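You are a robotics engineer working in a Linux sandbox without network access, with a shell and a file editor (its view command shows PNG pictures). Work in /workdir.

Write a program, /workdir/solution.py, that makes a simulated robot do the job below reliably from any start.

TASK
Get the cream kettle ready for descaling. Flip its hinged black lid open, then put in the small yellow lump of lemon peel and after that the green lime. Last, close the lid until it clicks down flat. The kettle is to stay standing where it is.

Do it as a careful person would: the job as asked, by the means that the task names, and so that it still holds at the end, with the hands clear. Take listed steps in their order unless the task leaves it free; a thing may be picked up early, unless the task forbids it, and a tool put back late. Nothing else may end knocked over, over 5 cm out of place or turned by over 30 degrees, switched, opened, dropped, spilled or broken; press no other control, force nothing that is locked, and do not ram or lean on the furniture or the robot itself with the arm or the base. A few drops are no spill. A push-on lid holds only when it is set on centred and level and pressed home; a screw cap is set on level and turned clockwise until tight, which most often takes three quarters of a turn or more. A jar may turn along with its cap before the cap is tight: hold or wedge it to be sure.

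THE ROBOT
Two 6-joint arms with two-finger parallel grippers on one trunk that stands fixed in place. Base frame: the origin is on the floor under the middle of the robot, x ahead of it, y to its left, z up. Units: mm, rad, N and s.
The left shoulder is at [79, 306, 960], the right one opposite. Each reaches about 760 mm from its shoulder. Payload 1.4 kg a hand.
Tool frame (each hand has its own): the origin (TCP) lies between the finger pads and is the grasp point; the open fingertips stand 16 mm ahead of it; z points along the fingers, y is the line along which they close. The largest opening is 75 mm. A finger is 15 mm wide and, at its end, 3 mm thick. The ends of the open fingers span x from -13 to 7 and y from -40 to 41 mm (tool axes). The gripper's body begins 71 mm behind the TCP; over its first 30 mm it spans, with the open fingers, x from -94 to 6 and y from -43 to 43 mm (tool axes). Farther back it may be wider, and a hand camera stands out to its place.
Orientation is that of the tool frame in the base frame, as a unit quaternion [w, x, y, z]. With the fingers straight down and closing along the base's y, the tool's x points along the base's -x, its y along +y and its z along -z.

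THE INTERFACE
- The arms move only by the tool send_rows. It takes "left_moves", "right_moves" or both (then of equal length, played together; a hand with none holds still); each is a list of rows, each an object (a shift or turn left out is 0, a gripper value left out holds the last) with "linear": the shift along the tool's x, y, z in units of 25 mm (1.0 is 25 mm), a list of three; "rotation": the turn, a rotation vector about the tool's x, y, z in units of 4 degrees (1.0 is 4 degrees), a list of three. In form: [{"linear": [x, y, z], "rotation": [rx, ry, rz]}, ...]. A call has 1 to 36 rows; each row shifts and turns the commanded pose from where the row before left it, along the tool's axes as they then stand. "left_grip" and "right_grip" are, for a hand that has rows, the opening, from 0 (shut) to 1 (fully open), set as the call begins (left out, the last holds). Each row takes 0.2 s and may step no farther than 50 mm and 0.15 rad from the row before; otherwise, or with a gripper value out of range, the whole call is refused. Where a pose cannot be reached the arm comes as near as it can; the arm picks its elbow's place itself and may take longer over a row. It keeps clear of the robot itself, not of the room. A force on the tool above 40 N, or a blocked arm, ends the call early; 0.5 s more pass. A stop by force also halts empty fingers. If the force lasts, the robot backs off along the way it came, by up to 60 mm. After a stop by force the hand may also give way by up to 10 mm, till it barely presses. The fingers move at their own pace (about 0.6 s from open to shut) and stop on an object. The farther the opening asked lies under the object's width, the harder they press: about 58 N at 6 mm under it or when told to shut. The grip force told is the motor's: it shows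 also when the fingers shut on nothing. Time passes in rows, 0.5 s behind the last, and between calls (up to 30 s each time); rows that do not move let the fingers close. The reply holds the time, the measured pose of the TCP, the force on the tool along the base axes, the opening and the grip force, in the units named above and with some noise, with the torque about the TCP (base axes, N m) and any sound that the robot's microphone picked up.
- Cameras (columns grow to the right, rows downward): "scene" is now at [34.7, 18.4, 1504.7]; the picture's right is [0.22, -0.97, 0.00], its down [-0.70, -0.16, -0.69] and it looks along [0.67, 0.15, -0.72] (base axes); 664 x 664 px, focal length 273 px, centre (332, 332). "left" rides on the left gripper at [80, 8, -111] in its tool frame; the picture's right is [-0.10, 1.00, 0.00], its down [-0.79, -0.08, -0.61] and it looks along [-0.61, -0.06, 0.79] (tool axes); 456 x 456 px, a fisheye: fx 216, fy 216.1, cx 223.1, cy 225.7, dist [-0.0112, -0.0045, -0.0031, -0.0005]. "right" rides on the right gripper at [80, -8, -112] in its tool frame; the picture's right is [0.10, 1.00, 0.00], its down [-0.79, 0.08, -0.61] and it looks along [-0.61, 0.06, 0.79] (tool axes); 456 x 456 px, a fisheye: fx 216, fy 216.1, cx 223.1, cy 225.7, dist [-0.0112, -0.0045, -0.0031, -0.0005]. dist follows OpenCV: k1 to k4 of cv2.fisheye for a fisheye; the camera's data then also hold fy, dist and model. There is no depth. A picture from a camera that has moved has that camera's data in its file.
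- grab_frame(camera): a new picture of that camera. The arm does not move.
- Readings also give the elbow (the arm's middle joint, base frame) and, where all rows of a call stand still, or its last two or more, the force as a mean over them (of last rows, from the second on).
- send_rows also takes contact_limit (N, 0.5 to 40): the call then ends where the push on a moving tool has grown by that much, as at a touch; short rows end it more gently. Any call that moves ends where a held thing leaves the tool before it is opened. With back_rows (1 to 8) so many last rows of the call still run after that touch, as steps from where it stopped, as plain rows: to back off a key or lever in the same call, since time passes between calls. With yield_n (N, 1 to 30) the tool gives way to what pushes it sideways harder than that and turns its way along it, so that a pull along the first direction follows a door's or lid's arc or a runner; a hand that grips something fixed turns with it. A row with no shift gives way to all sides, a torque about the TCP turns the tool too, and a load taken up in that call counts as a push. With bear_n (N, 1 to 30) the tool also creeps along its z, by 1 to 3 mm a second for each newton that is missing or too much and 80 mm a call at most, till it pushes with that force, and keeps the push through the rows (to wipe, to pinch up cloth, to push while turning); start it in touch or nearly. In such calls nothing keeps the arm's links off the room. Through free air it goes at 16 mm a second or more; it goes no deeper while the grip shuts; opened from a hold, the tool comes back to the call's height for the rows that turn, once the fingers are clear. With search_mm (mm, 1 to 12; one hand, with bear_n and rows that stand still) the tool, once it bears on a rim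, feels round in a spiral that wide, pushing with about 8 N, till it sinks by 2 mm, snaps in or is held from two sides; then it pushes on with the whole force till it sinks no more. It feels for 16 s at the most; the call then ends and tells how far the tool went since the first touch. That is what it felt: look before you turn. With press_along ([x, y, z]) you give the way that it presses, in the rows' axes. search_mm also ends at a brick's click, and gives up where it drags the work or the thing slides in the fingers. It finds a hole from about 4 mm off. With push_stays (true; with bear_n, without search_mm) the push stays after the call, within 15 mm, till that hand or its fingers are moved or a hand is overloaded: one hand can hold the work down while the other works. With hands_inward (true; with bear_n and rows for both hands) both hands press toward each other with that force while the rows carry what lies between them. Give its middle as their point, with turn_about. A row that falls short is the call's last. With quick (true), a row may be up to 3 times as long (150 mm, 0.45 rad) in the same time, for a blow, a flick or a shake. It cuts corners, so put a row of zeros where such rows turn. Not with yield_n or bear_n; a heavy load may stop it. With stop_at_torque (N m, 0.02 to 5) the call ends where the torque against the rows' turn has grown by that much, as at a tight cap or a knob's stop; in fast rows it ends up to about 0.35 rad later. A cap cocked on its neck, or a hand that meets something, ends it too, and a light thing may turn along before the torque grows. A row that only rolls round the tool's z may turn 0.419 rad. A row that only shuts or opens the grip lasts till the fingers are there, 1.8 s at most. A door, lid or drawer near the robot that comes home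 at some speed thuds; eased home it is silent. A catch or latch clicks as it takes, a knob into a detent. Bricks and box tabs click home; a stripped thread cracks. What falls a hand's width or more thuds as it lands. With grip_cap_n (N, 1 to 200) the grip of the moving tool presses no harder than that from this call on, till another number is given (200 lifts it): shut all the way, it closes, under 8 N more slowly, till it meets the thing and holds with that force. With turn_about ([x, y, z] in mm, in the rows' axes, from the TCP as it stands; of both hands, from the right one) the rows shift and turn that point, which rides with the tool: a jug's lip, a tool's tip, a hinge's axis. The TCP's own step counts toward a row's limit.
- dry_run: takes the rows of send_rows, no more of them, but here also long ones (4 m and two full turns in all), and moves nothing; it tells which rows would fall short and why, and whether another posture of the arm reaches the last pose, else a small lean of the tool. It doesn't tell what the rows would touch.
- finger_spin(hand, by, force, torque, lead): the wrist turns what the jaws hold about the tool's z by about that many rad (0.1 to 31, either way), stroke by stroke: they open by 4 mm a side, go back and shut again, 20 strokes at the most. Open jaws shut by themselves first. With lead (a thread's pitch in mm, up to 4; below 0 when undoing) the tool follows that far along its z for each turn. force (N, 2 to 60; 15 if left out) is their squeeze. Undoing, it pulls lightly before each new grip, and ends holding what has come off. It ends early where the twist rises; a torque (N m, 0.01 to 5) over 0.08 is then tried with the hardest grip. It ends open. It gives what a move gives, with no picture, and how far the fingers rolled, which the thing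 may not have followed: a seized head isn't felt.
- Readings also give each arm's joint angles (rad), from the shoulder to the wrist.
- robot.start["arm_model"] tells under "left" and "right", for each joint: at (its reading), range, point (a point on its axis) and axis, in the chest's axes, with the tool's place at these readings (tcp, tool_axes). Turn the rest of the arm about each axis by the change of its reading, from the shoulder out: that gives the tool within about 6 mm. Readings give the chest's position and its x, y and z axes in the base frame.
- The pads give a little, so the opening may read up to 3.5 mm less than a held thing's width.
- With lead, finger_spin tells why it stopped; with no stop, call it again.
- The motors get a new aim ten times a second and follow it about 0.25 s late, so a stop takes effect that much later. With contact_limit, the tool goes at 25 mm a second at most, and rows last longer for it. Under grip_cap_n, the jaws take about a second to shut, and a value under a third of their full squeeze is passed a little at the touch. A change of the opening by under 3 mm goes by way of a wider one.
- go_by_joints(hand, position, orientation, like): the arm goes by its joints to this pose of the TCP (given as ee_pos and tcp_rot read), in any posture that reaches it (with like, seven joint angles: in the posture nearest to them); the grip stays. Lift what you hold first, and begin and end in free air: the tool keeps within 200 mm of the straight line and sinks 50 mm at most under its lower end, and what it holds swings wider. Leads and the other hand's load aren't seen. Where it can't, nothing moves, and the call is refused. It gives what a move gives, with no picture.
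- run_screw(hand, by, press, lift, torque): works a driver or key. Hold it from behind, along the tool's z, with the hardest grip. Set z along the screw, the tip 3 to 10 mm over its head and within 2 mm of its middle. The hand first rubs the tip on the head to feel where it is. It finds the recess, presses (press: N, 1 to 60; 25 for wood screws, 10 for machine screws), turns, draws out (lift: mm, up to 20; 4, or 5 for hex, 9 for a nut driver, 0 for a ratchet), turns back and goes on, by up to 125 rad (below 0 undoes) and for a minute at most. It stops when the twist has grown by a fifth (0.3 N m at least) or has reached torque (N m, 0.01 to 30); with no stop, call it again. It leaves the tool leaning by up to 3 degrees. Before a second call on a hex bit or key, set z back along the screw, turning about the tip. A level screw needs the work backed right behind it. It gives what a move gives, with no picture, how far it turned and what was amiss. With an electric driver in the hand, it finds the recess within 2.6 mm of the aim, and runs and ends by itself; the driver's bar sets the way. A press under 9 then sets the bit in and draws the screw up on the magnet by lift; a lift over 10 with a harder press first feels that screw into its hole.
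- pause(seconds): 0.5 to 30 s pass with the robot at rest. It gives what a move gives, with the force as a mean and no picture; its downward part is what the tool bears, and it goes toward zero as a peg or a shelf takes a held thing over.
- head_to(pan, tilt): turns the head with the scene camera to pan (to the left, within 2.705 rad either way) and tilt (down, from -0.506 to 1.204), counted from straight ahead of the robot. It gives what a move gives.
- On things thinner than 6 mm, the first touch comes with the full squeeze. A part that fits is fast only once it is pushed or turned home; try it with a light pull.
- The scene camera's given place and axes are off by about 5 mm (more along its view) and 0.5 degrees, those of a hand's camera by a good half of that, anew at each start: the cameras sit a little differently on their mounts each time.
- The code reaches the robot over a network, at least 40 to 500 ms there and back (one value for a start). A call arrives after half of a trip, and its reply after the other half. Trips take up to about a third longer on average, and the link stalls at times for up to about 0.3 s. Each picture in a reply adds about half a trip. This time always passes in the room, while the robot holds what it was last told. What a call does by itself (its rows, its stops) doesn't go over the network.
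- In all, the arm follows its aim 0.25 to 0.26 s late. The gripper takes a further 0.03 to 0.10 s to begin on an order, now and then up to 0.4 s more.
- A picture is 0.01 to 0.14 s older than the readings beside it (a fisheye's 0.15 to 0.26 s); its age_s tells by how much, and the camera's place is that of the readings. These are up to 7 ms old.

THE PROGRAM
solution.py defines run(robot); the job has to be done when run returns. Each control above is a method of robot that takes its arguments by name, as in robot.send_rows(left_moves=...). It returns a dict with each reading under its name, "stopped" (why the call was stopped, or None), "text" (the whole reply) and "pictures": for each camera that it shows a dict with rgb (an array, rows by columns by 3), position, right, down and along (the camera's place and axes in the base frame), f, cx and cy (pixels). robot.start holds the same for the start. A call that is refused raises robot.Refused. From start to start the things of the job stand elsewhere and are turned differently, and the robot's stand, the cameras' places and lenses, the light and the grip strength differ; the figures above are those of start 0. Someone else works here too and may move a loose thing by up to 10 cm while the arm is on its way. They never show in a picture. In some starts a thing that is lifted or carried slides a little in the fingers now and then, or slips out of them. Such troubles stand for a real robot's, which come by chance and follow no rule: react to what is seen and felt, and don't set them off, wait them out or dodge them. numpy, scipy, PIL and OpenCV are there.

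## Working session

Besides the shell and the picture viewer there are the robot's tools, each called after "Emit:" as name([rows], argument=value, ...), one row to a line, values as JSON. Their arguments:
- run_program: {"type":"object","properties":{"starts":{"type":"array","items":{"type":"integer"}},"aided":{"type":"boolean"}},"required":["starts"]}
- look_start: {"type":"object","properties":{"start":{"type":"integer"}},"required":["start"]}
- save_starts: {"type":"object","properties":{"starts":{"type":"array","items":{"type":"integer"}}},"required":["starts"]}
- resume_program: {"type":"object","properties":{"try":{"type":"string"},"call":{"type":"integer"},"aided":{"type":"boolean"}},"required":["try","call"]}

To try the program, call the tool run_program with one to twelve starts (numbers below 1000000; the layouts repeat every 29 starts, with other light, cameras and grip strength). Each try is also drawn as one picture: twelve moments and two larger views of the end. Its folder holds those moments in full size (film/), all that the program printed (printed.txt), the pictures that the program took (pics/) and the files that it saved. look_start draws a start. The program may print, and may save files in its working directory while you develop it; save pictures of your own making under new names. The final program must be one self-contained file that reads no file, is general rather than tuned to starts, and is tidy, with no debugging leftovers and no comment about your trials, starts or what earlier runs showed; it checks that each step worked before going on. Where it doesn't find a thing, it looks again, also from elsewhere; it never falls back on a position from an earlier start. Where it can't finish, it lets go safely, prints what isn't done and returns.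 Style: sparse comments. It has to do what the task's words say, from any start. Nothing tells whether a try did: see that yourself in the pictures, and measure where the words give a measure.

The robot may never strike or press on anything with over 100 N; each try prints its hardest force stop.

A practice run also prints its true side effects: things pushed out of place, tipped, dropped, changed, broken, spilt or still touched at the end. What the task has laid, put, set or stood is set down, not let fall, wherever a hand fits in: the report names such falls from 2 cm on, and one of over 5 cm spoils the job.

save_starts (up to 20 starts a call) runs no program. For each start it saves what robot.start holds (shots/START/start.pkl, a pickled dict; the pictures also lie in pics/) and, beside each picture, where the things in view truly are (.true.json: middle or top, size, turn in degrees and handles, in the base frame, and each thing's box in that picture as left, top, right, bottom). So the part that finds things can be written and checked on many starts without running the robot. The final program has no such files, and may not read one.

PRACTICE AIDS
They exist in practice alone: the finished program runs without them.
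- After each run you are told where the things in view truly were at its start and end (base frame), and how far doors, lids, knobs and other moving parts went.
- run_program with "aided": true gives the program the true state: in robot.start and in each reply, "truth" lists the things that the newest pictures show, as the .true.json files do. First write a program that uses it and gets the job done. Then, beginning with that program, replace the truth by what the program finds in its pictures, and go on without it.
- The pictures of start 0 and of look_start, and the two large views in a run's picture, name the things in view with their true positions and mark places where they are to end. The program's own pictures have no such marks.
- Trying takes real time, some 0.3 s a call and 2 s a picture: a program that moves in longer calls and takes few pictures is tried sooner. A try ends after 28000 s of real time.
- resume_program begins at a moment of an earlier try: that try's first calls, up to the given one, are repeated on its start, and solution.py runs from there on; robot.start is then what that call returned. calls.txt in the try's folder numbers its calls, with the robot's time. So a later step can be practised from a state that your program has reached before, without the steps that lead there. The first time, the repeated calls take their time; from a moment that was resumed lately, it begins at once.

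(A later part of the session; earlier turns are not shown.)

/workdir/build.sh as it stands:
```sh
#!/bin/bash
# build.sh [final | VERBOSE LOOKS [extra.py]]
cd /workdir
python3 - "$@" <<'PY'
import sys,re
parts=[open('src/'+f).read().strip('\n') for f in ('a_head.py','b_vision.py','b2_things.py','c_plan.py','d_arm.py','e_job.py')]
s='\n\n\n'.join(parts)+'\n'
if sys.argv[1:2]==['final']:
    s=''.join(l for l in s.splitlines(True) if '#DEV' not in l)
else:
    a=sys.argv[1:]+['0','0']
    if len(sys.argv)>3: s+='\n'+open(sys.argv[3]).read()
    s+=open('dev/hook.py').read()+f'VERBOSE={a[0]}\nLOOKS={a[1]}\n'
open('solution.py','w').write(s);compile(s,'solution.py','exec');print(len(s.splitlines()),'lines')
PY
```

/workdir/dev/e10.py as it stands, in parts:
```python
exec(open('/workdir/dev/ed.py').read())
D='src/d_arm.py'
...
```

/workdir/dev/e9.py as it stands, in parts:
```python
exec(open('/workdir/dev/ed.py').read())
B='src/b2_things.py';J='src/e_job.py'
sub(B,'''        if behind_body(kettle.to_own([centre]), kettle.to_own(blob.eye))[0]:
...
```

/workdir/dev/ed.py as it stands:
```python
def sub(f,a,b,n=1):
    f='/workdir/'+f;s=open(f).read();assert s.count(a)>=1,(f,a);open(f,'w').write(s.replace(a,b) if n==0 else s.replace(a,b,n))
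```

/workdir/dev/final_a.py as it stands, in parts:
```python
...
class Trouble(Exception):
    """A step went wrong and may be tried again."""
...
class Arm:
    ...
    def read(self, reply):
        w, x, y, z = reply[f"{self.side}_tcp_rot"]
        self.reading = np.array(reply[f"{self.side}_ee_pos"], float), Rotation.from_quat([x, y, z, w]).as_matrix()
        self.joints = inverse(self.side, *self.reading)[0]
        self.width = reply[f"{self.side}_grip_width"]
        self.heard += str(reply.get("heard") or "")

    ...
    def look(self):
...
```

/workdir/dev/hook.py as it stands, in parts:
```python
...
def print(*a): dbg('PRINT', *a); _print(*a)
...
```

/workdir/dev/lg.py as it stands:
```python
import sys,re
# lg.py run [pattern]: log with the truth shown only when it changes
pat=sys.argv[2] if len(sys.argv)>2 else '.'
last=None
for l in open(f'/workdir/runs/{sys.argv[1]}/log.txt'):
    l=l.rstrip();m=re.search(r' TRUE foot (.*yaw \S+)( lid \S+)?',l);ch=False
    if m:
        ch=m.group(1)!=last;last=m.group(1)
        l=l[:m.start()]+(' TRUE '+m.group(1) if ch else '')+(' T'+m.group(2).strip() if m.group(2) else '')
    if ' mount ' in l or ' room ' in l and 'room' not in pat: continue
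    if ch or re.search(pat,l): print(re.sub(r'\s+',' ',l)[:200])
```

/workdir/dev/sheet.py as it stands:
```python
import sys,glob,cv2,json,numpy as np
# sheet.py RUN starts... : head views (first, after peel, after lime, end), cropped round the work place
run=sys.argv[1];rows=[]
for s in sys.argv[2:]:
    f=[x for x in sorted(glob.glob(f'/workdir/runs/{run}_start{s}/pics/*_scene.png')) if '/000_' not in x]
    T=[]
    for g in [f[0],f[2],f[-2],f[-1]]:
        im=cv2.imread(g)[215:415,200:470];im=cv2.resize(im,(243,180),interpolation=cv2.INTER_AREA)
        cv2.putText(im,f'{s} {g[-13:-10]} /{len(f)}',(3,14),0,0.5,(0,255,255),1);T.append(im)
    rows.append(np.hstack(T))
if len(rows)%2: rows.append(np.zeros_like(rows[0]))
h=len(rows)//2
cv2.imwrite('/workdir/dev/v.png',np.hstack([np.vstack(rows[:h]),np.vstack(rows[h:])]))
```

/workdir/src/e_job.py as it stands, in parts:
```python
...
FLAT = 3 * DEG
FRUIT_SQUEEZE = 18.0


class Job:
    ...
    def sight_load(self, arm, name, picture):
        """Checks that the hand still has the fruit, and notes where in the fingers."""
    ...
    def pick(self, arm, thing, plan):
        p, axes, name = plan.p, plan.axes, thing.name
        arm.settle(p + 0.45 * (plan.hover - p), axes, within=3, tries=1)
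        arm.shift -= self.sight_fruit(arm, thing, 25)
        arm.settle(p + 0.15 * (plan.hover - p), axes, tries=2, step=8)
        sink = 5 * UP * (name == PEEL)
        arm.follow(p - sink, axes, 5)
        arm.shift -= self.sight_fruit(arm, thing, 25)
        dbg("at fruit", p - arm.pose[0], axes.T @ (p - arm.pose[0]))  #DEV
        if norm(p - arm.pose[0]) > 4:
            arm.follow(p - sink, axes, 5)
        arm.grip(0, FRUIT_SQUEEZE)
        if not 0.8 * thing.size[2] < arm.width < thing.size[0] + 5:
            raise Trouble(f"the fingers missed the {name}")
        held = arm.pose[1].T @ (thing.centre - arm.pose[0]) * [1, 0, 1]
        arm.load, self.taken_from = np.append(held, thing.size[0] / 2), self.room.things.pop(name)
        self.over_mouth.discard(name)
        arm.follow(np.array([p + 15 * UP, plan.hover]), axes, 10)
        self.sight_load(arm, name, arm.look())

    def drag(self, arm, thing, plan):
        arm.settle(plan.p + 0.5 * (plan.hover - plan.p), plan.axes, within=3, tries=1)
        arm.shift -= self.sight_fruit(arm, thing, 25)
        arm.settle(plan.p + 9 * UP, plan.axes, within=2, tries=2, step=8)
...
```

```bash
cd /workdir && cat > /tmp/e3.py <<'EOF'
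exec(open('/workdir/dev/ed.py').read())
sub('src/e_job.py','''        self.sight_load(arm, name, arm.look())

    def drag''','''        self.sight_load(arm, name, arm.look())
        if arm.width < 0.82 * thing.size[1] and self.tries < 3:
            raise Trouble(f"the {name} is held by its edge only")

    def drag''')
sub('src/e_job.py','''FRUIT_SQUEEZE = 18.0
''','''FRUIT_SQUEEZE = 18.0  # N; a hard grip crushes the lime
''')
EOF
python3 /tmp/e3.py && cat > dev/x_edge.py <<'EOF'
# practice harness: the first hold on each fruit is called poor
_pick = Job.pick
_seen = set()
def pick(self, arm, thing, plan):
    _pick(self, arm, thing, plan)
    if thing.name not in _seen:
        _seen.add(thing.name)
        raise Trouble(f"harness: the {thing.name} is held by its edge only")
Job.pick = pick
EOF
./build.sh 0 0 dev/x_edge.py
```

```text
1791 lines
```

Emit:
run_program(starts=[141,139,27,120], aided=true)

```text
start 141: the program ran to its end; ended at 283 s after 119 calls; force stops 0; side effects: none; picture: runs/039_start141/film.png
truly, at the start (base frame, mm): kettle lid middle [490.0, -58.0, 1113.0], turned to -0.0 degrees (shut 0.0, open 82.0); lemon peel middle [691.0, 54.0, 925.0], turned -11.0 degrees; kettle middle [474.0, -34.0, 1012.0], turned 126.0 degrees; lime middle [538.0, -390.0, 937.0], turned -143.0 degrees; carrot end middle [460.0, -420.0, 925.0], turned 0.0 degrees; kettle switch middle [538.0, 41.0, 936.0], turned to -0.0 degrees (shut 0.0, open 14.0); top snack drawer middle [585.0, 65.0, 746.0], slid to 0.0 (shut 0.0, open 475.0)
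truly, at the end (base frame, mm): kettle lid middle [489.0, -56.0, 1113.0], turned to -0.0 degrees (shut 0.0, open 82.0); lemon peel middle [537.0, -78.0, 953.0], turned -5.0 degrees; kettle middle [472.0, -34.0, 1012.0], turned 127.0 degrees; carrot end middle [460.0, -420.0, 925.0], turned 0.0 degrees
truly, parts that move: kettle lid turns from 0 (shut) to 82 (open) degrees: -0 at the start, -0 to 82 on the way, -0 at the end; kettle switch turns from 0 (shut) to 14 (open) degrees: -0 at the start, -0 to -0 on the way, 0 at the end; top snack drawer slides from 0 (shut) to 475 (open) mm: 0 at the start, 0 to 0 on the way, 0 at the end; salad spinner crank turns from 0 (shut) to 360 (open) degrees: 0 at the start, 0 to 0 on the way, 0 at the end; salad spinner lid turns from 0 (shut) to 100 (open) degrees: -0 at the start, -0 to -0 on the way, -0 at the end; spinner basket turns from 0 (shut) to 360 (open) degrees: 0 at the start, 0 to 0 on the way, 0 at the end; top utensil drawer slides from 0 (shut) to 475 (open) mm: 0 at the start, 0 to 0 on the way, 0 at the end
Trouble: harness: the lemon peel is held by its edge only
Trouble: harness: the lime is held by its edge only
Done: the lemon peel and the lime are in the kettle, and its lid is shut.
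cpu 40 calls 119 time 282.2

start 139: the program ran to its end; ended at 262 s after 122 calls; force stops 0; side effects: none; picture: runs/039_start139/film.png
truly, at the start (base frame, mm): kettle lid middle [573.0, 75.0, 1113.0], turned to -0.0 degrees (shut 0.0, open 82.0); lemon peel middle [610.0, 190.0, 925.0], turned -178.0 degrees; kettle middle [573.0, 47.0, 1012.0], turned -88.0 degrees; lime middle [754.0, -273.0, 937.0], turned -36.0 degrees; carrot end middle [558.0, -270.0, 925.0], turned 0.0 degrees; kettle switch middle [477.0, 20.0, 936.0], turned to -0.0 degrees (shut 0.0, open 14.0); top snack drawer middle [735.0, 165.0, 746.0], slid to 0.0 (shut 0.0, open 475.0)
truly, at the end (base frame, mm): kettle lid middle [573.0, 74.0, 1113.0], turned to -0.0 degrees (shut 0.0, open 82.0); kettle middle [573.0, 46.0, 1012.0], turned -89.0 degrees; carrot end middle [558.0, -270.0, 925.0], turned 0.0 degrees
truly, parts that move: kettle lid turns from 0 (shut) to 82 (open) degrees: -0 at the start, -0 to 82 on the way, -0 at the end; kettle switch turns from 0 (shut) to 14 (open) degrees: -0 at the start, -0 to -0 on the way, 0 at the end; top snack drawer slides from 0 (shut) to 475 (open) mm: 0 at the start, 0 to 0 on the way, 0 at the end; spinner basket turns from 0 (shut) to 360 (open) degrees: 0 at the start, 0 to 0 on the way, 0 at the end; salad spinner crank turns from 0 (shut) to 360 (open) degrees: 0 at the start, 0 to 0 on the way, 0 at the end; salad spinner lid turns from 0 (shut) to 100 (open) degrees: -0 at the start, -0 to -0 on the way, -0 at the end
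Trouble: harness: the lemon peel is held by its edge only
Trouble: harness: the lime is held by its edge only
Done: the lemon peel and the lime are in the kettle, and its lid is shut.
cpu 21 calls 122 time 262.0

start 27: the program ran to its end; ended at 256 s after 120 calls; force stops 0; side effects: none; picture: runs/039_start27/film.png
truly, at the start (base frame, mm): kettle lid middle [555.0, 14.0, 1113.0], turned to -0.0 degrees (shut 0.0, open 82.0); lemon peel middle [728.0, 173.0, 925.0], turned 120.0 degrees; kettle middle [571.0, 37.0, 1012.0], turned 55.0 degrees; lime middle [566.0, -240.0, 937.0], turned 174.0 degrees; carrot end middle [412.0, -168.0, 925.0], turned -45.0 degrees; kettle switch middle [664.0, 0.0, 936.0], turned to -0.0 degrees (shut 0.0, open 14.0); salad spinner middle [728.0, -432.0, 991.0], turned 135.0 degrees
truly, at the end (base frame, mm): kettle lid middle [554.0, 14.0, 1113.0], turned to -0.0 degrees (shut 0.0, open 82.0); kettle middle [571.0, 37.0, 1012.0], turned 55.0 degrees; carrot end middle [412.0, -168.0, 925.0], turned -45.0 degrees; salad spinner crank middle [729.0, -418.0, 1085.0], turned to 0.0 degrees (shut 0.0, open 360.0); salad spinner middle [728.0, -432.0, 991.0], turned 135.0 degrees; salad spinner lid middle [737.0, -423.0, 1065.0], turned to -0.0 degrees (shut 0.0, open 100.0); spinner basket middle [735.0, -424.0, 976.0], turned to 0.0 degrees (shut 0.0, open 360.0)
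truly, parts that move: kettle lid turns from 0 (shut) to 82 (open) degrees: -0 at the start, -0 to 82 on the way, -0 at the end; kettle switch turns from 0 (shut) to 14 (open) degrees: -0 at the start, -0 to -0 on the way, 0 at the end; spinner basket turns from 0 (shut) to 360 (open) degrees: 0 at the start, 0 to 0 on the way, 0 at the end; salad spinner crank turns from 0 (shut) to 360 (open) degrees: 0 at the start, 0 to 0 on the way, 0 at the end; salad spinner lid turns from 0 (shut) to 100 (open) degrees: -0 at the start, -0 to -0 on the way, -0 at the end; top snack drawer slides from 0 (shut) to 475 (open) mm: 0 at the start, 0 to 0 on the way, 0 at the end
Trouble: harness: the lemon peel is held by its edge only
Trouble: harness: the lime is held by its edge only
Done: the lemon peel and the lime are in the kettle, and its lid is shut.
cpu 21 calls 120 time 255.8

start 120: the program ran to its end; ended at 250 s after 134 calls; force stops 0; side effects: none; picture: runs/039_start120/film.png
truly, at the start (base frame, mm): kettle lid middle [501.0, 3.0, 1113.0], turned to -0.0 degrees (shut 0.0, open 82.0); lemon peel middle [530.0, 138.0, 925.0], turned 88.0 degrees; kettle middle [529.0, 5.0, 1012.0], turned 5.0 degrees; lime middle [609.0, -224.0, 937.0], turned -155.0 degrees; carrot end middle [460.0, -231.0, 925.0], turned 0.0 degrees; top snack drawer middle [585.0, 65.0, 746.0], slid to 0.0 (shut 0.0, open 475.0); kettle switch middle [561.0, -90.0, 936.0], turned to -0.0 degrees (shut 0.0, open 14.0)
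truly, at the end (base frame, mm): kettle lid middle [501.0, 3.0, 1113.0], turned to -0.0 degrees (shut 0.0, open 82.0); kettle middle [529.0, 5.0, 1012.0], turned 5.0 degrees; carrot end middle [460.0, -231.0, 925.0], turned 0.0 degrees
truly, parts that move: kettle lid turns from 0 (shut) to 82 (open) degrees: -0 at the start, -0 to 81.9 on the way, -0 at the end; top snack drawer slides from 0 (shut) to 475 (open) mm: 0 at the start, 0 to 0 on the way, 0 at the end; kettle switch turns from 0 (shut) to 14 (open) degrees: -0 at the start, -0 to -0 on the way, 0 at the end; salad spinner crank turns from 0 (shut) to 360 (open) degrees: 0 at the start, 0 to 0 on the way, 0 at the end; middle snack drawer slides from 0 (shut) to 475 (open) mm: 0 at the start, 0 to 0 on the way, 0 at the end; spinner basket turns from 0 (shut) to 360 (open) degrees: 0 at the start, 0 to 0 on the way, 0 at the end; salad spinner lid turns from 0 (shut) to 100 (open) degrees: -0 at the start, -0 to -0 on the way, -0 at the end
Trouble: harness: the lemon peel is held by its edge only
Trouble: harness: the lime is held by its edge only
Done: the lemon peel and the lime are in the kettle, and its lid is shut.
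cpu 26 calls 134 time 249.9
```

```bash
cd /workdir && ./build.sh final; for d in runs/039_*; do echo == $d; python3 dev/lg.py $(basename $d) 'PRINT|fetch|load' | grep -v TRUE | cut -c1-130; done
```

```text
1682 lines
== runs/039_start120
[31 69s] fetch lemon peel (0.31 11.59) {left=0.90 right=0.90}
[42 87s] load 3 [ 1.8 -0.8 10.5 16. ] 29.90
[42 87s] PRINT Trouble: harness: the lemon peel is held by its edge only
[50 104s] fetch lemon peel (0.31 inf) {left=0.90 right=0.90}
[63 124s] load 3 [ 1.5 -0.3 13.2 16. ] 30.10
[65 129s] load 3 [ 2.7 0.2 14. 16. ] 30.00
[67 131s] load 3 [ 3. -0.1 14.2 16. ] 30.00
[74 144s] fetch lime (inf 0.15) {left=1.26 right=1.26}
[88 164s] load 3 [-3.2 0.7 2.6 29.5] 44.30
[88 164s] PRINT Trouble: harness: the lime is held by its edge only
[96 182s] fetch lime (inf 0.12) {left=1.26 right=1.26}
[110 203s] load 3 [ 0.7 0.8 3.4 29.5] 44.50
[112 209s] load 3 [ 3.4 1.1 5.2 29.5] 44.10
[115 212s] load 3 [ 3.2 1. 5.1 29.5] 44.10
[134 250s] PRINT Done: the lemon peel and the lime are in the kettle, and its lid is shut.
[134 250s] PRINT cpu 26 calls 134 time 249.90
== runs/039_start139
[19 46s] fetch lemon peel (1.86 inf) {left=0.90 right=1.49}
[31 68s] load 3 [ 1.5 -0.4 10.2 16. ] 29.90
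[31 68s] PRINT Trouble: harness: the lemon peel is held by its edge only
[39 87s] fetch lemon peel (1.86 inf) {left=0.90 right=1.49}
[50 106s] load 3 [ 2.9 0. 9. 16. ] 29.70
[52 111s] load 3 [ 2.6 0.5 8.8 16. ] 29.70
[54 114s] load 3 [ 2.3 0.5 8.7 16. ] 29.70
[61 128s] fetch lime (inf 6.44) {left=1.26 right=2.54}
[73 149s] load 3 [ 5. 0.7 8.2 29.5] 52.50
[73 149s] PRINT Trouble: harness: the lime is held by its edge only
[81 168s] fetch lime (inf 6.47) {left=1.26 right=2.57}
[93 189s] load 3 [ 6.2 0.9 9.8 29.5] 52.60
[96 200s] load 3 [ 7. 1. 10.2 29.5] 52.60
[98 202s] load 3 [ 7. 1.3 10.2 29.5] 52.60
[122 262s] PRINT Done: the lemon peel and the lime are in the kettle, and its lid is shut.
[122 262s] PRINT cpu 21 calls 122 time 262.00
== runs/039_start141
[18 47s] fetch lemon peel (7.43 inf) {left=3.43 right=1.02}
[31 75s] load 3 [ 6.9 0.6 12.7 16. ] 29.00
[31 75s] PRINT Trouble: harness: the lemon peel is held by its edge only
[39 95s] fetch lemon peel (7.40 inf) {left=3.40 right=1.01}
[50 120s] load 3 [ 7.2 1. 11.7 16. ] 29.50
[52 131s] load 3 [ 7.4 0.9 11.9 16. ] 29.50
[54 134s] load 3 [ 7.5 0.9 11.9 16. ] 29.50
[61 150s] fetch lime (inf 0.16) {left=5.15 right=1.56}
[74 177s] load 3 [-0.4 0.5 1.3 29.5] 44.50
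[74 177s] PRINT Trouble: harness: the lime is held by its edge only
[82 196s] fetch lime (inf 0.16) {left=5.14 right=1.55}
[93 220s] load 3 [-2. 0.6 1.5 29.5] 44.50
[95 227s] load 3 [ 0.3 1.7 3. 29.5] 44.50
[98 230s] load 3 [ 0.1 1. 3. 29.5] 44.50
[119 282s] PRINT Done: the lemon peel and the lime are in the kettle, and its lid is shut.
[119 282s] PRINT cpu 40 calls 119 time 282.20
== runs/039_start27
[20 46s] fetch lemon peel (2.30 inf) {left=0.99 right=0.90}
[22 53s] fetch lemon peel (4.55 inf) {left=0.99 right=0.90}
[33 68s] load 3 [ 4.7 -0.2 9.1 16. ] 30.40
[33 68s] PRINT Trouble: harness: the lemon peel is held by its edge only
[41 88s] fetch lemon peel (4.14 inf) {left=0.97 right=0.90}
[52 108s] load 3 [ 3.1 -0.3 11.7 16. ] 30.60
[54 117s] load 3 [ 2.9 -0.4 11.6 16. ] 30.60
[56 119s] load 3 [ 2.9 -0.1 11.6 16. ] 30.60
[63 135s] fetch lime (11.82 0.03) {left=1.44 right=1.26}
[74 156s] load 3 [-1.6 1.1 2.2 29.5] 44.40
[74 156s] PRINT Trouble: harness: the lime is held by its edge only
[82 175s] fetch lime (11.28 0.03) {left=1.44 right=1.26}
[95 198s] load 3 [-2.1 1. 0.6 29.5] 44.20
[97 205s] load 3 [-1.3 0.9 1.2 29.5] 44.20
[100 208s] load 3 [-1.2 1. 1.3 29.5] 44.20
[120 256s] PRINT Done: the lemon peel and the lime are in the kettle, and its lid is shut.
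[120 256s] PRINT cpu 21 calls 120 time 255.80
```

```bash
cd /workdir && ./build.sh final && cp solution.py dev/final_b.py && diff dev/final_a.py solution.py; grep -c -E "dbg|DEV|truth|pickle" solution.py; python3 -c "print([(n,n%29) for n in (225,226,227,228,4021,17350,52311,90417,123456,345678,612345,987654)])"
```

```text
1682 lines
1269c1269
< FRUIT_SQUEEZE = 18.0
---
> FRUIT_SQUEEZE = 18.0  # N; a hard grip crushes the lime
1542a1543,1544
>         if arm.width < 0.82 * thing.size[1] and self.tries < 3:
>             raise Trouble(f"the {name} is held by its edge only")
0
[(225, 22), (226, 23), (227, 24), (228, 25), (4021, 19), (17350, 8), (52311, 24), (90417, 24), (123456, 3), (345678, 27), (612345, 10), (987654, 1)]
```

Emit:
run_program(starts=[225,226,227,228,4021,17350,52311,90417,123456,345678,612345,987654], aided=false)

```text
start 225: the program ran to its end; ended at 176 s after 90 calls; force stops 0; side effects: none; picture: runs/040_start225/film.png
truly, at the start (base frame, mm): kettle lid middle [599.0, -80.0, 1113.0], turned to -0.0 degrees (shut 0.0, open 82.0); lemon peel middle [598.0, 137.0, 925.0], turned -141.0 degrees; kettle middle [627.0, -81.0, 1012.0], turned -2.0 degrees; lime middle [724.0, -229.0, 937.0], turned 11.0 degrees; carrot end middle [610.0, -375.0, 925.0], turned 0.0 degrees; kettle switch middle [648.0, -178.0, 936.0], turned to -0.0 degrees (shut 0.0, open 14.0); top snack drawer middle [735.0, -35.0, 746.0], slid to 0.0 (shut 0.0, open 475.0)
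truly, at the end (base frame, mm): kettle lid middle [599.0, -80.0, 1113.0], turned to -0.0 degrees (shut 0.0, open 82.0); lemon peel middle [634.0, -123.0, 953.0], turned -167.0 degrees; kettle middle [627.0, -81.0, 1012.0], turned -2.0 degrees; carrot end middle [610.0, -375.0, 925.0], turned 0.0 degrees
truly, parts that move: kettle lid turns from 0 (shut) to 82 (open) degrees: -0 at the start, -0 to 82 on the way, -0 at the end; kettle switch turns from 0 (shut) to 14 (open) degrees: -0 at the start, -0 to -0 on the way, 0 at the end; top snack drawer slides from 0 (shut) to 475 (open) mm: 0 at the start, 0 to 0 on the way, 0 at the end; spinner basket turns from 0 (shut) to 360 (open) degrees: 0 at the start, 0 to 0 on the way, 0 at the end; salad spinner crank turns from 0 (shut) to 360 (open) degrees: 0 at the start, 0 to 0 on the way, 0 at the end; salad spinner lid turns from 0 (shut) to 100 (open) degrees: -0 at the start, -0 to -0 on the way, -0 at the end
Done: the lemon peel and the lime are in the kettle, and its lid is shut.

start 226: the program ran to its end; ended at 202 s after 98 calls; force stops 0; side effects: none; picture: runs/040_start226/film.png
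truly, at the start (base frame, mm): kettle lid middle [573.0, 75.0, 1113.0], turned to -0.0 degrees (shut 0.0, open 82.0); lemon peel middle [610.0, 190.0, 925.0], turned -178.0 degrees; kettle middle [573.0, 47.0, 1012.0], turned -88.0 degrees; lime middle [754.0, -273.0, 937.0], turned -36.0 degrees; carrot end middle [558.0, -270.0, 925.0], turned 0.0 degrees; kettle switch middle [477.0, 20.0, 936.0], turned to -0.0 degrees (shut 0.0, open 14.0); top snack drawer middle [735.0, 165.0, 746.0], slid to 0.0 (shut 0.0, open 475.0)
truly, at the end (base frame, mm): kettle lid middle [573.0, 75.0, 1113.0], turned to -0.0 degrees (shut 0.0, open 82.0); kettle middle [573.0, 47.0, 1012.0], turned -88.0 degrees; carrot end middle [558.0, -270.0, 925.0], turned 0.0 degrees
truly, parts that move: kettle lid turns from 0 (shut) to 82 (open) degrees: -0 at the start, -0 to 82 on the way, -0 at the end; kettle switch turns from 0 (shut) to 14 (open) degrees: -0 at the start, -0 to -0 on the way, 0 at the end; top snack drawer slides from 0 (shut) to 475 (open) mm: 0 at the start, 0 to 0 on the way, 0 at the end; salad spinner crank turns from 0 (shut) to 360 (open) degrees: 0 at the start, 0 to 0 on the way, 0 at the end; salad spinner lid turns from 0 (shut) to 100 (open) degrees: -0 at the start, -0 to -0 on the way, -0 at the end; spinner basket turns from 0 (shut) to 360 (open) degrees: 0 at the start, 0 to 0 on the way, 0 at the end
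Done: the lemon peel and the lime are in the kettle, and its lid is shut.

start 227: the program ran to its end; ended at 182 s after 91 calls; force stops 0; side effects: none; picture: runs/040_start227/film.png
truly, at the start (base frame, mm): kettle lid middle [471.0, -13.0, 1113.0], turned to -0.0 degrees (shut 0.0, open 82.0); lemon peel middle [682.0, 334.0, 925.0], turned 2.0 degrees; kettle middle [499.0, -12.0, 1012.0], turned 3.0 degrees; lime middle [607.0, -150.0, 937.0], turned 170.0 degrees; carrot end middle [460.0, -201.0, 925.0], turned 0.0 degrees; kettle switch middle [529.0, -107.0, 936.0], turned to -0.0 degrees (shut 0.0, open 14.0); top snack drawer middle [585.0, 315.0, 746.0], slid to 0.0 (shut 0.0, open 475.0)
truly, at the end (base frame, mm): kettle lid middle [471.0, -13.0, 1113.0], turned to -0.0 degrees (shut 0.0, open 82.0); kettle middle [499.0, -12.0, 1012.0], turned 3.0 degrees; carrot end middle [460.0, -201.0, 925.0], turned 0.0 degrees
truly, parts that move: kettle lid turns from 0 (shut) to 82 (open) degrees: -0 at the start, -0 to 81.9 on the way, -0 at the end; kettle switch turns from 0 (shut) to 14 (open) degrees: -0 at the start, -0 to -0 on the way, 0 at the end; top snack drawer slides from 0 (shut) to 475 (open) mm: 0 at the start, 0 to 0 on the way, 0 at the end; salad spinner crank turns from 0 (shut) to 360 (open) degrees: 0 at the start, 0 to 0 on the way, 0 at the end; salad spinner lid turns from 0 (shut) to 100 (open) degrees: -0 at the start, -0 to -0 on the way, -0 at the end; spinner basket turns from 0 (shut) to 360 (open) degrees: 0 at the start, 0 to 0 on the way, 0 at the end
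Done: the lemon peel and the lime are in the kettle, and its lid is shut.

start 228: the program ran to its end; ended at 253 s after 108 calls; force stops 0; side effects: none; picture: runs/040_start228/film.png
truly, at the start (base frame, mm): kettle lid middle [490.0, -58.0, 1113.0], turned to -0.0 degrees (shut 0.0, open 82.0); lemon peel middle [691.0, 54.0, 925.0], turned -11.0 degrees; kettle middle [474.0, -34.0, 1012.0], turned 126.0 degrees; lime middle [538.0, -390.0, 937.0], turned -143.0 degrees; carrot end middle [460.0, -420.0, 925.0], turned 0.0 degrees; kettle switch middle [538.0, 41.0, 936.0], turned to -0.0 degrees (shut 0.0, open 14.0); top snack drawer middle [585.0, 65.0, 746.0], slid to 0.0 (shut 0.0, open 475.0)
truly, at the end (base frame, mm): kettle lid middle [489.0, -57.0, 1113.0], turned to -0.0 degrees (shut 0.0, open 82.0); lemon peel middle [542.0, -76.0, 950.0], turned -133.0 degrees; kettle middle [474.0, -34.0, 1012.0], turned 126.0 degrees; carrot end middle [460.0, -420.0, 925.0], turned 0.0 degrees
truly, parts that move: kettle lid turns from 0 (shut) to 82 (open) degrees: -0 at the start, -0 to 82 on the way, -0 at the end; kettle switch turns from 0 (shut) to 14 (open) degrees: -0 at the start, -0 to -0 on the way, 0 at the end; top snack drawer slides from 0 (shut) to 475 (open) mm: 0 at the start, 0 to 0 on the way, 0 at the end; salad spinner crank turns from 0 (shut) to 360 (open) degrees: 0 at the start, 0 to 0 on the way, 0 at the end; salad spinner lid turns from 0 (shut) to 100 (open) degrees: -0 at the start, -0 to -0 on the way, -0 at the end; spinner basket turns from 0 (shut) to 360 (open) degrees: 0 at the start, 0 to 0 on the way, 0 at the end; top utensil drawer slides from 0 (shut) to 475 (open) mm: 0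 at the start, 0 to 0 on the way, 0 at the end; middle snack drawer slides from 0 (shut) to 475 (open) mm: 0 at the start, 0 to 0 on the way, 0 at the end
Trouble: the left arm was stopped: stopped in row 7 (left hand): the held thing left the tool; the commanded pose is now the measured one
Done: the lemon peel and the lime are in the kettle, and its lid is shut.

start 4021: the program ran to its end; ended at 187 s after 81 calls; force stops 0; side effects: none; picture: runs/040_start4021/film.png
truly, at the start (base frame, mm): kettle lid middle [506.0, -4.0, 1113.0], turned to -0.0 degrees (shut 0.0, open 82.0); lemon peel middle [427.0, 230.0, 925.0], turned -110.0 degrees; kettle middle [479.0, 5.0, 1012.0], turned 163.0 degrees; lime middle [612.0, -195.0, 937.0], turned -105.0 degrees; carrot end middle [460.0, -248.0, 925.0], turned 0.0 degrees; kettle switch middle [484.0, 105.0, 936.0], turned to -0.0 degrees (shut 0.0, open 14.0); top snack drawer middle [585.0, 115.0, 746.0], slid to 0.0 (shut 0.0, open 475.0)
truly, at the end (base frame, mm): kettle lid middle [506.0, -4.0, 1113.0], turned to -0.0 degrees (shut 0.0, open 82.0); lemon peel middle [459.0, -20.0, 953.0], turned -75.0 degrees; kettle middle [479.0, 5.0, 1012.0], turned 163.0 degrees; carrot end middle [460.0, -248.0, 925.0], turned 0.0 degrees
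truly, parts that move: kettle lid turns from 0 (shut) to 82 (open) degrees: -0 at the start, -0 to 82 on the way, -0 at the end; kettle switch turns from 0 (shut) to 14 (open) degrees: -0 at the start, -0 to -0 on the way, 0 at the end; top snack drawer slides from 0 (shut) to 475 (open) mm: 0 at the start, 0 to 0 on the way, 0 at the end; salad spinner crank turns from 0 (shut) to 360 (open) degrees: 0 at the start, 0 to 0 on the way, 0 at the end; salad spinner lid turns from 0 (shut) to 100 (open) degrees: -0 at the start, -0 to -0 on the way, -0 at the end; spinner basket turns from 0 (shut) to 360 (open) degrees: 0 at the start, 0 to 0 on the way, 0 at the end
Done: the lemon peel and the lime are in the kettle, and its lid is shut.

start 17350: the program ran to its end; ended at 344 s after 152 calls; force stops 0; side effects: lime basket on the floor; picture: runs/040_start17350/film.png
truly, at the start (base frame, mm): kettle lid middle [620.0, 55.0, 1113.0], turned to -0.0 degrees (shut 0.0, open 82.0); lemon peel middle [546.0, 286.0, 925.0], turned -80.0 degrees; kettle middle [596.0, 41.0, 1012.0], turned -150.0 degrees; lime middle [689.0, -277.0, 937.0], turned -72.0 degrees; carrot end middle [560.0, -242.0, 925.0], turned 0.0 degrees; kettle switch middle [527.0, 114.0, 936.0], turned to -0.0 degrees (shut 0.0, open 14.0); top snack drawer middle [685.0, 115.0, 746.0], slid to 0.0 (shut 0.0, open 475.0)
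truly, at the end (base frame, mm): kettle lid middle [576.0, 30.0, 1170.0], turned to 81.9 degrees (shut 0.0, open 82.0); kettle middle [595.0, 41.0, 1012.0], turned -151.0 degrees; lime middle [287.0, -509.0, 24.0], turned 103.0 degrees; carrot end middle [560.0, -242.0, 925.0], turned 0.0 degrees
truly, parts that move: kettle lid turns from 0 (shut) to 82 (open) degrees: -0 at the start, -0 to 82 on the way, 81.9 at the end; kettle switch turns from 0 (shut) to 14 (open) degrees: -0 at the start, -0 to -0 on the way, 0 at the end; top snack drawer slides from 0 (shut) to 475 (open) mm: 0 at the start, 0 to 0 on the way, 0 at the end; salad spinner crank turns from 0 (shut) to 360 (open) degrees: 0 at the start, 0 to 0 on the way, 0 at the end; spinner basket turns from 0 (shut) to 360 (open) degrees: 0 at the start, 0 to 0 on the way, 0 at the end; salad spinner lid turns from 0 (shut) to 100 (open) degrees: -0 at the start, -0 to -0 on the way, -0 at the end
Trouble: the left arm was stopped: stopped in row 18 (left hand): the held thing left the tool; the commanded pose is now the measured one
Trouble: the lime is not in the kettle
Trouble: the lime is not in the kettle
Trouble: the lime is not in the kettle
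Trouble: the lime is not in the kettle
Trouble: the lime is not in the kettle
Trouble: the lime is not in the kettle
Not done: put in the lime, close the lid.

start 52311: the program ran to its end; ended at 201 s after 98 calls; force stops 0; side effects: none; picture: runs/040_start52311/film.png
truly, at the start (base frame, mm): kettle lid middle [471.0, -13.0, 1113.0], turned to -0.0 degrees (shut 0.0, open 82.0); lemon peel middle [682.0, 334.0, 925.0], turned 2.0 degrees; kettle middle [499.0, -12.0, 1012.0], turned 3.0 degrees; lime middle [607.0, -150.0, 937.0], turned 170.0 degrees; carrot end middle [460.0, -201.0, 925.0], turned 0.0 degrees; kettle switch middle [529.0, -107.0, 936.0], turned to -0.0 degrees (shut 0.0, open 14.0); top snack drawer middle [585.0, 315.0, 746.0], slid to 0.0 (shut 0.0, open 475.0)
truly, at the end (base frame, mm): kettle lid middle [472.0, -13.0, 1113.0], turned to -0.0 degrees (shut 0.0, open 82.0); lemon peel middle [520.0, -28.0, 953.0], turned -56.0 degrees; kettle middle [500.0, -12.0, 1012.0], turned 3.0 degrees; carrot end middle [460.0, -201.0, 925.0], turned 0.0 degrees
truly, parts that move: kettle lid turns from 0 (shut) to 82 (open) degrees: -0 at the start, -0 to 82 on the way, -0 at the end; kettle switch turns from 0 (shut) to 14 (open) degrees: -0 at the start, -0 to -0 on the way, 0 at the end; top snack drawer slides from 0 (shut) to 475 (open) mm: 0 at the start, 0 to 0 on the way, 0 at the end; salad spinner crank turns from 0 (shut) to 360 (open) degrees: 0 at the start, 0 to 0 on the way, 0 at the end; salad spinner lid turns from 0 (shut) to 100 (open) degrees: -0 at the start, -0 to -0 on the way, -0 at the end; spinner basket turns from 0 (shut) to 360 (open) degrees: 0 at the start, 0 to 0 on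 the way, 0 at the end
Trouble: the lid isn't down flat
Done: the lemon peel and the lime are in the kettle, and its lid is shut.

start 90417: the program ran to its end; ended at 198 s after 87 calls; force stops 0; side effects: none; picture: runs/040_start90417/film.png
truly, at the start (base frame, mm): kettle lid middle [471.0, -13.0, 1113.0], turned to -0.0 degrees (shut 0.0, open 82.0); lemon peel middle [682.0, 334.0, 925.0], turned 2.0 degrees; kettle middle [499.0, -12.0, 1012.0], turned 3.0 degrees; lime middle [607.0, -150.0, 937.0], turned 170.0 degrees; carrot end middle [460.0, -201.0, 925.0], turned 0.0 degrees; kettle switch middle [529.0, -107.0, 936.0], turned to -0.0 degrees (shut 0.0, open 14.0); top snack drawer middle [585.0, 315.0, 746.0], slid to 0.0 (shut 0.0, open 475.0)
truly, at the end (base frame, mm): kettle lid middle [471.0, -13.0, 1113.0], turned to -0.0 degrees (shut 0.0, open 82.0); kettle middle [499.0, -12.0, 1012.0], turned 3.0 degrees; carrot end middle [460.0, -201.0, 925.0], turned 0.0 degrees
truly, parts that move: kettle lid turns from 0 (shut) to 82 (open) degrees: -0 at the start, -0 to 82 on the way, -0 at the end; kettle switch turns from 0 (shut) to 14 (open) degrees: -0 at the start, -0 to -0 on the way, 0 at the end; top snack drawer slides from 0 (shut) to 475 (open) mm: 0 at the start, 0 to 0 on the way, 0 at the end; salad spinner crank turns from 0 (shut) to 360 (open) degrees: 0 at the start, 0 to 0 on the way, 0 at the end; salad spinner lid turns from 0 (shut) to 100 (open) degrees: -0 at the start, -0 to -0 on the way, -0 at the end; spinner basket turns from 0 (shut) to 360 (open) degrees: 0 at the start, 0 to 0 on the way, 0 at the end
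Done: the lemon peel and the lime are in the kettle, and its lid is shut.

start 123456: the program ran to its end; ended at 165 s after 84 calls; force stops 0; side effects: none; picture: runs/040_start123456/film.png
truly, at the start (base frame, mm): kettle lid middle [414.0, -61.0, 1113.0], turned to -0.0 degrees (shut 0.0, open 82.0); lemon peel middle [510.0, 208.0, 925.0], turned 170.0 degrees; kettle middle [412.0, -89.0, 1012.0], turned -94.0 degrees; lime middle [646.0, -239.0, 937.0], turned -38.0 degrees; carrot end middle [460.0, -362.0, 925.0], turned 0.0 degrees; kettle switch middle [314.0, -107.0, 936.0], turned to -0.0 degrees (shut 0.0, open 14.0); top snack drawer middle [585.0, 115.0, 746.0], slid to 0.0 (shut 0.0, open 475.0)
truly, at the end (base frame, mm): kettle lid middle [414.0, -62.0, 1113.0], turned to -0.0 degrees (shut 0.0, open 82.0); lemon peel middle [430.0, -115.0, 951.0], turned 106.0 degrees; kettle middle [412.0, -90.0, 1012.0], turned -94.0 degrees; carrot end middle [460.0, -362.0, 925.0], turned 0.0 degrees; kettle switch middle [314.0, -107.0, 936.0], turned to 0.0 degrees (shut 0.0, open 14.0)
truly, parts that move: kettle lid turns from 0 (shut) to 82 (open) degrees: -0 at the start, -0 to 82 on the way, -0 at the end; kettle switch turns from 0 (shut) to 14 (open) degrees: -0 at the start, -0 to -0 on the way, 0 at the end; top snack drawer slides from 0 (shut) to 475 (open) mm: 0 at the start, 0 to 0 on the way, 0 at the end; spinner basket turns from 0 (shut) to 360 (open) degrees: 0 at the start, 0 to 0 on the way, 0 at the end; salad spinner crank turns from 0 (shut) to 360 (open) degrees: 0 at the start, 0 to 0 on the way, 0 at the end; salad spinner lid turns from 0 (shut) to 100 (open) degrees: -0 at the start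, -0 to -0 on the way, -0 at the end
Done: the lemon peel and the lime are in the kettle, and its lid is shut.

start 345678: the program ran to its end; ended at 165 s after 83 calls; force stops 0; side effects: none; picture: runs/040_start345678/film.png
truly, at the start (base frame, mm): kettle lid middle [555.0, 14.0, 1113.0], turned to -0.0 degrees (shut 0.0, open 82.0); lemon peel middle [728.0, 173.0, 925.0], turned 120.0 degrees; kettle middle [571.0, 37.0, 1012.0], turned 55.0 degrees; lime middle [566.0, -240.0, 937.0], turned 174.0 degrees; carrot end middle [412.0, -168.0, 925.0], turned -45.0 degrees; kettle switch middle [664.0, 0.0, 936.0], turned to -0.0 degrees (shut 0.0, open 14.0); salad spinner middle [728.0, -432.0, 991.0], turned 135.0 degrees
truly, at the end (base frame, mm): kettle lid middle [555.0, 14.0, 1113.0], turned to -0.0 degrees (shut 0.0, open 82.0); kettle middle [571.0, 37.0, 1012.0], turned 55.0 degrees; carrot end middle [412.0, -168.0, 925.0], turned -45.0 degrees; salad spinner crank middle [729.0, -418.0, 1085.0], turned to 0.0 degrees (shut 0.0, open 360.0); salad spinner middle [728.0, -432.0, 991.0], turned 135.0 degrees; salad spinner lid middle [737.0, -423.0, 1065.0], turned to -0.0 degrees (shut 0.0, open 100.0); spinner basket middle [735.0, -424.0, 976.0], turned to 0.0 degrees (shut 0.0, open 360.0)
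truly, parts that move: kettle lid turns from 0 (shut) to 82 (open) degrees: -0 at the start, -0 to 81.8 on the way, -0 at the end; kettle switch turns from 0 (shut) to 14 (open) degrees: -0 at the start, -0 to -0 on the way, 0 at the end; spinner basket turns from 0 (shut) to 360 (open) degrees: 0 at the start, 0 to 0 on the way, 0 at the end; salad spinner crank turns from 0 (shut) to 360 (open) degrees: 0 at the start, 0 to 0 on the way, 0 at the end; salad spinner lid turns from 0 (shut) to 100 (open) degrees: -0 at the start, -0 to -0 on the way, -0 at the end; top snack drawer slides from 0 (shut) to 475 (open) mm: 0 at the start, 0 to 0 on the way, 0 at the end
Done: the lemon peel and the lime are in the kettle, and its lid is shut.

start 612345: the program ran to its end; ended at 188 s after 88 calls; force stops 0; side effects: none; picture: runs/040_start612345/film.png
truly, at the start (base frame, mm): kettle lid middle [580.0, -42.0, 1113.0], turned to -0.0 degrees (shut 0.0, open 82.0); lemon peel middle [610.0, 156.0, 925.0], turned -36.0 degrees; kettle middle [552.0, -35.0, 1012.0], turned 167.0 degrees; lime middle [756.0, -221.0, 937.0], turned 82.0 degrees; kettle switch middle [552.0, 65.0, 936.0], turned to -0.0 degrees (shut 0.0, open 14.0); top snack drawer middle [685.0, 115.0, 746.0], slid to 0.0 (shut 0.0, open 475.0)
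truly, at the end (base frame, mm): kettle lid middle [580.0, -42.0, 1113.0], turned to -0.0 degrees (shut 0.0, open 82.0); lemon peel middle [633.0, -68.0, 953.0], turned -37.0 degrees; kettle middle [552.0, -35.0, 1012.0], turned 167.0 degrees; carrot end middle [560.0, -357.0, 925.0], turned 0.0 degrees
truly, parts that move: kettle lid turns from 0 (shut) to 82 (open) degrees: -0 at the start, -0 to 82 on the way, -0 at the end; kettle switch turns from 0 (shut) to 14 (open) degrees: -0 at the start, -0 to -0 on the way, 0 at the end; top snack drawer slides from 0 (shut) to 475 (open) mm: 0 at the start, 0 to 0 on the way, 0 at the end; salad spinner crank turns from 0 (shut) to 360 (open) degrees: 0 at the start, 0 to 0 on the way, 0 at the end; salad spinner lid turns from 0 (shut) to 100 (open) degrees: -0 at the start, -0 to -0 on the way, -0 at the end; spinner basket turns from 0 (shut) to 360 (open) degrees: 0 at the start, 0 to 0 on the way, 0 at the end; middle snack drawer slides from 0 (shut) to 475 (open) mm: 0 at the start, 0 to 0 on the way, 0 at the end
Done: the lemon peel and the lime are in the kettle, and its lid is shut.

start 987654: the program ran to its end; ended at 168 s after 81 calls; force stops 0; side effects: none; picture: runs/040_start987654/film.png
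truly, at the start (base frame, mm): kettle lid middle [552.0, -83.0, 1113.0], turned to -0.0 degrees (shut 0.0, open 82.0); lemon peel middle [583.0, 133.0, 925.0], turned 171.0 degrees; kettle middle [557.0, -55.0, 1012.0], turned 81.0 degrees; lime middle [660.0, -266.0, 937.0], turned -73.0 degrees; carrot end middle [409.0, -320.0, 925.0], turned 0.0 degrees; top snack drawer middle [585.0, 115.0, 746.0], slid to 0.0 (shut 0.0, open 475.0)
truly, at the end (base frame, mm): kettle lid middle [553.0, -82.0, 1113.0], turned to -0.0 degrees (shut 0.0, open 82.0); kettle middle [558.0, -54.0, 1012.0], turned 81.0 degrees; carrot end middle [409.0, -320.0, 925.0], turned 0.0 degrees
truly, parts that move: kettle lid turns from 0 (shut) to 82 (open) degrees: -0 at the start, -0 to 82 on the way, -0 at the end; top snack drawer slides from 0 (shut) to 475 (open) mm: 0 at the start, 0 to 0 on the way, 0 at the end; salad spinner crank turns from 0 (shut) to 360 (open) degrees: 0 at the start, 0 to 0 on the way, 0 at the end; salad spinner lid turns from 0 (shut) to 100 (open) degrees: -0 at the start, -0 to -0 on the way, -0 at the end; spinner basket turns from 0 (shut) to 360 (open) degrees: 0 at the start, 0 to 0 on the way, 0 at the end; kettle switch turns from 0 (shut) to 14 (open) degrees: 0 at the start, 0 to 0 on the way, 0 at the end; middle snack drawer slides from 0 (shut) to 475 (open) mm: 0 at the start, 0 to 0 on the way, 0 at the end
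Done: the lemon peel and the lime are in the kettle, and its lid is shut.
```

```bash
cd /workdir
r=runs/040_start; ls ${r}17350/pics | grep png | tr '\n' ' '; echo; ls ${r}228/pics | grep png | tr '\n' ' '; echo; sed -n '58,84p' ${r}17350/calls.txt | tr '\n' ';'; ls ${r}17350/film
```

```text
000_left.png 000_right.png 000_scene.png 007_scene.png 010_left.png 012_left.png 020_left.png 026_scene.png 029_left.png 032_left.png 036_left.png 040_left.png 043_left.png 045_left.png 055_scene.png 058_right.png 060_right.png 066_right.png 070_right.png 078_scene.png 081_left.png 084_left.png 090_left.png 093_left.png 101_scene.png 103_left.png 106_left.png 110_right.png 112_right.png 115_scene.png 117_left.png 120_left.png 123_right.png 126_right.png 129_scene.png 131_left.png 133_left.png 137_right.png 139_right.png 143_scene.png 145_left.png 147_left.png 151_right.png 153_right.png 157_scene.png 159_left.png 161_left.png 165_right.png 167_right.png 170_scene.png 172_left.png 174_left.png 178_right.png 180_right.png 183_scene.png 
000_left.png 000_right.png 000_scene.png 007_scene.png 010_right.png 012_right.png 021_right.png 027_scene.png 030_left.png 032_left.png 036_left.png 041_left.png 045_left.png 053_scene.png 056_left.png 059_left.png 065_left.png 070_left.png 073_left.png 075_left.png 084_scene.png 087_right.png 090_right.png 096_right.png 100_right.png 103_right.png 106_right.png 114_scene.png 117_right.png 120_right.png 130_right.png 132_scene.png 
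58 119.1 s send_rows;59 122.0 s send_rows;60 126.7 s send_rows;61 126.8 s grab_frame;62 134.4 s send_rows;63 134.5 s grab_frame;64 136.3 s send_rows;65 137.4 s send_rows;66 137.6 s grab_frame;67 139.2 s send_rows;68 140.2 s send_rows;69 141.4 s send_rows;70 142.9 s send_rows;71 143.0 s grab_frame;72 146.2 s send_rows;73 148.9 s send_rows;74 149.0 s grab_frame;75 155.0 s send_rows;76 156.2 s send_rows;77 158.1 s send_rows;78 163.6 s send_rows;79 164.5 s go_by_joints;80 164.6 s grab_frame;81 171.3 s send_rows;82 171.4 s grab_frame;83 174.0 s send_rows;84 174.2 s grab_frame;00_0s.png
01_23s.png
02_53s.png
03_76s.png
04_95s.png
05_122s.png
06_143s.png
07_174s.png
08_216s.png
09_253s.png
10_299s.png
11_344s.png
```

```bash
cd /workdir; ls; cmp solution.py dev/final_b.py && echo same; wc -l solution.py; ls runs | tail -15; python3 dev/sheet.py 040 225 226 227 228 4021 17350 52311 90417 123456 345678 612345 987654
```

```text
build.sh
dev
pics
runs
shots
solution.py
src
src_v1
src_v2
src_v3
src_v4
start0
same
1682 solution.py
039_start139
039_start141
039_start27
040_start123456
040_start17350
040_start225
040_start226
040_start227
040_start228
040_start345678
040_start4021
040_start52311
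040_start612345
040_start90417
040_start987654
```

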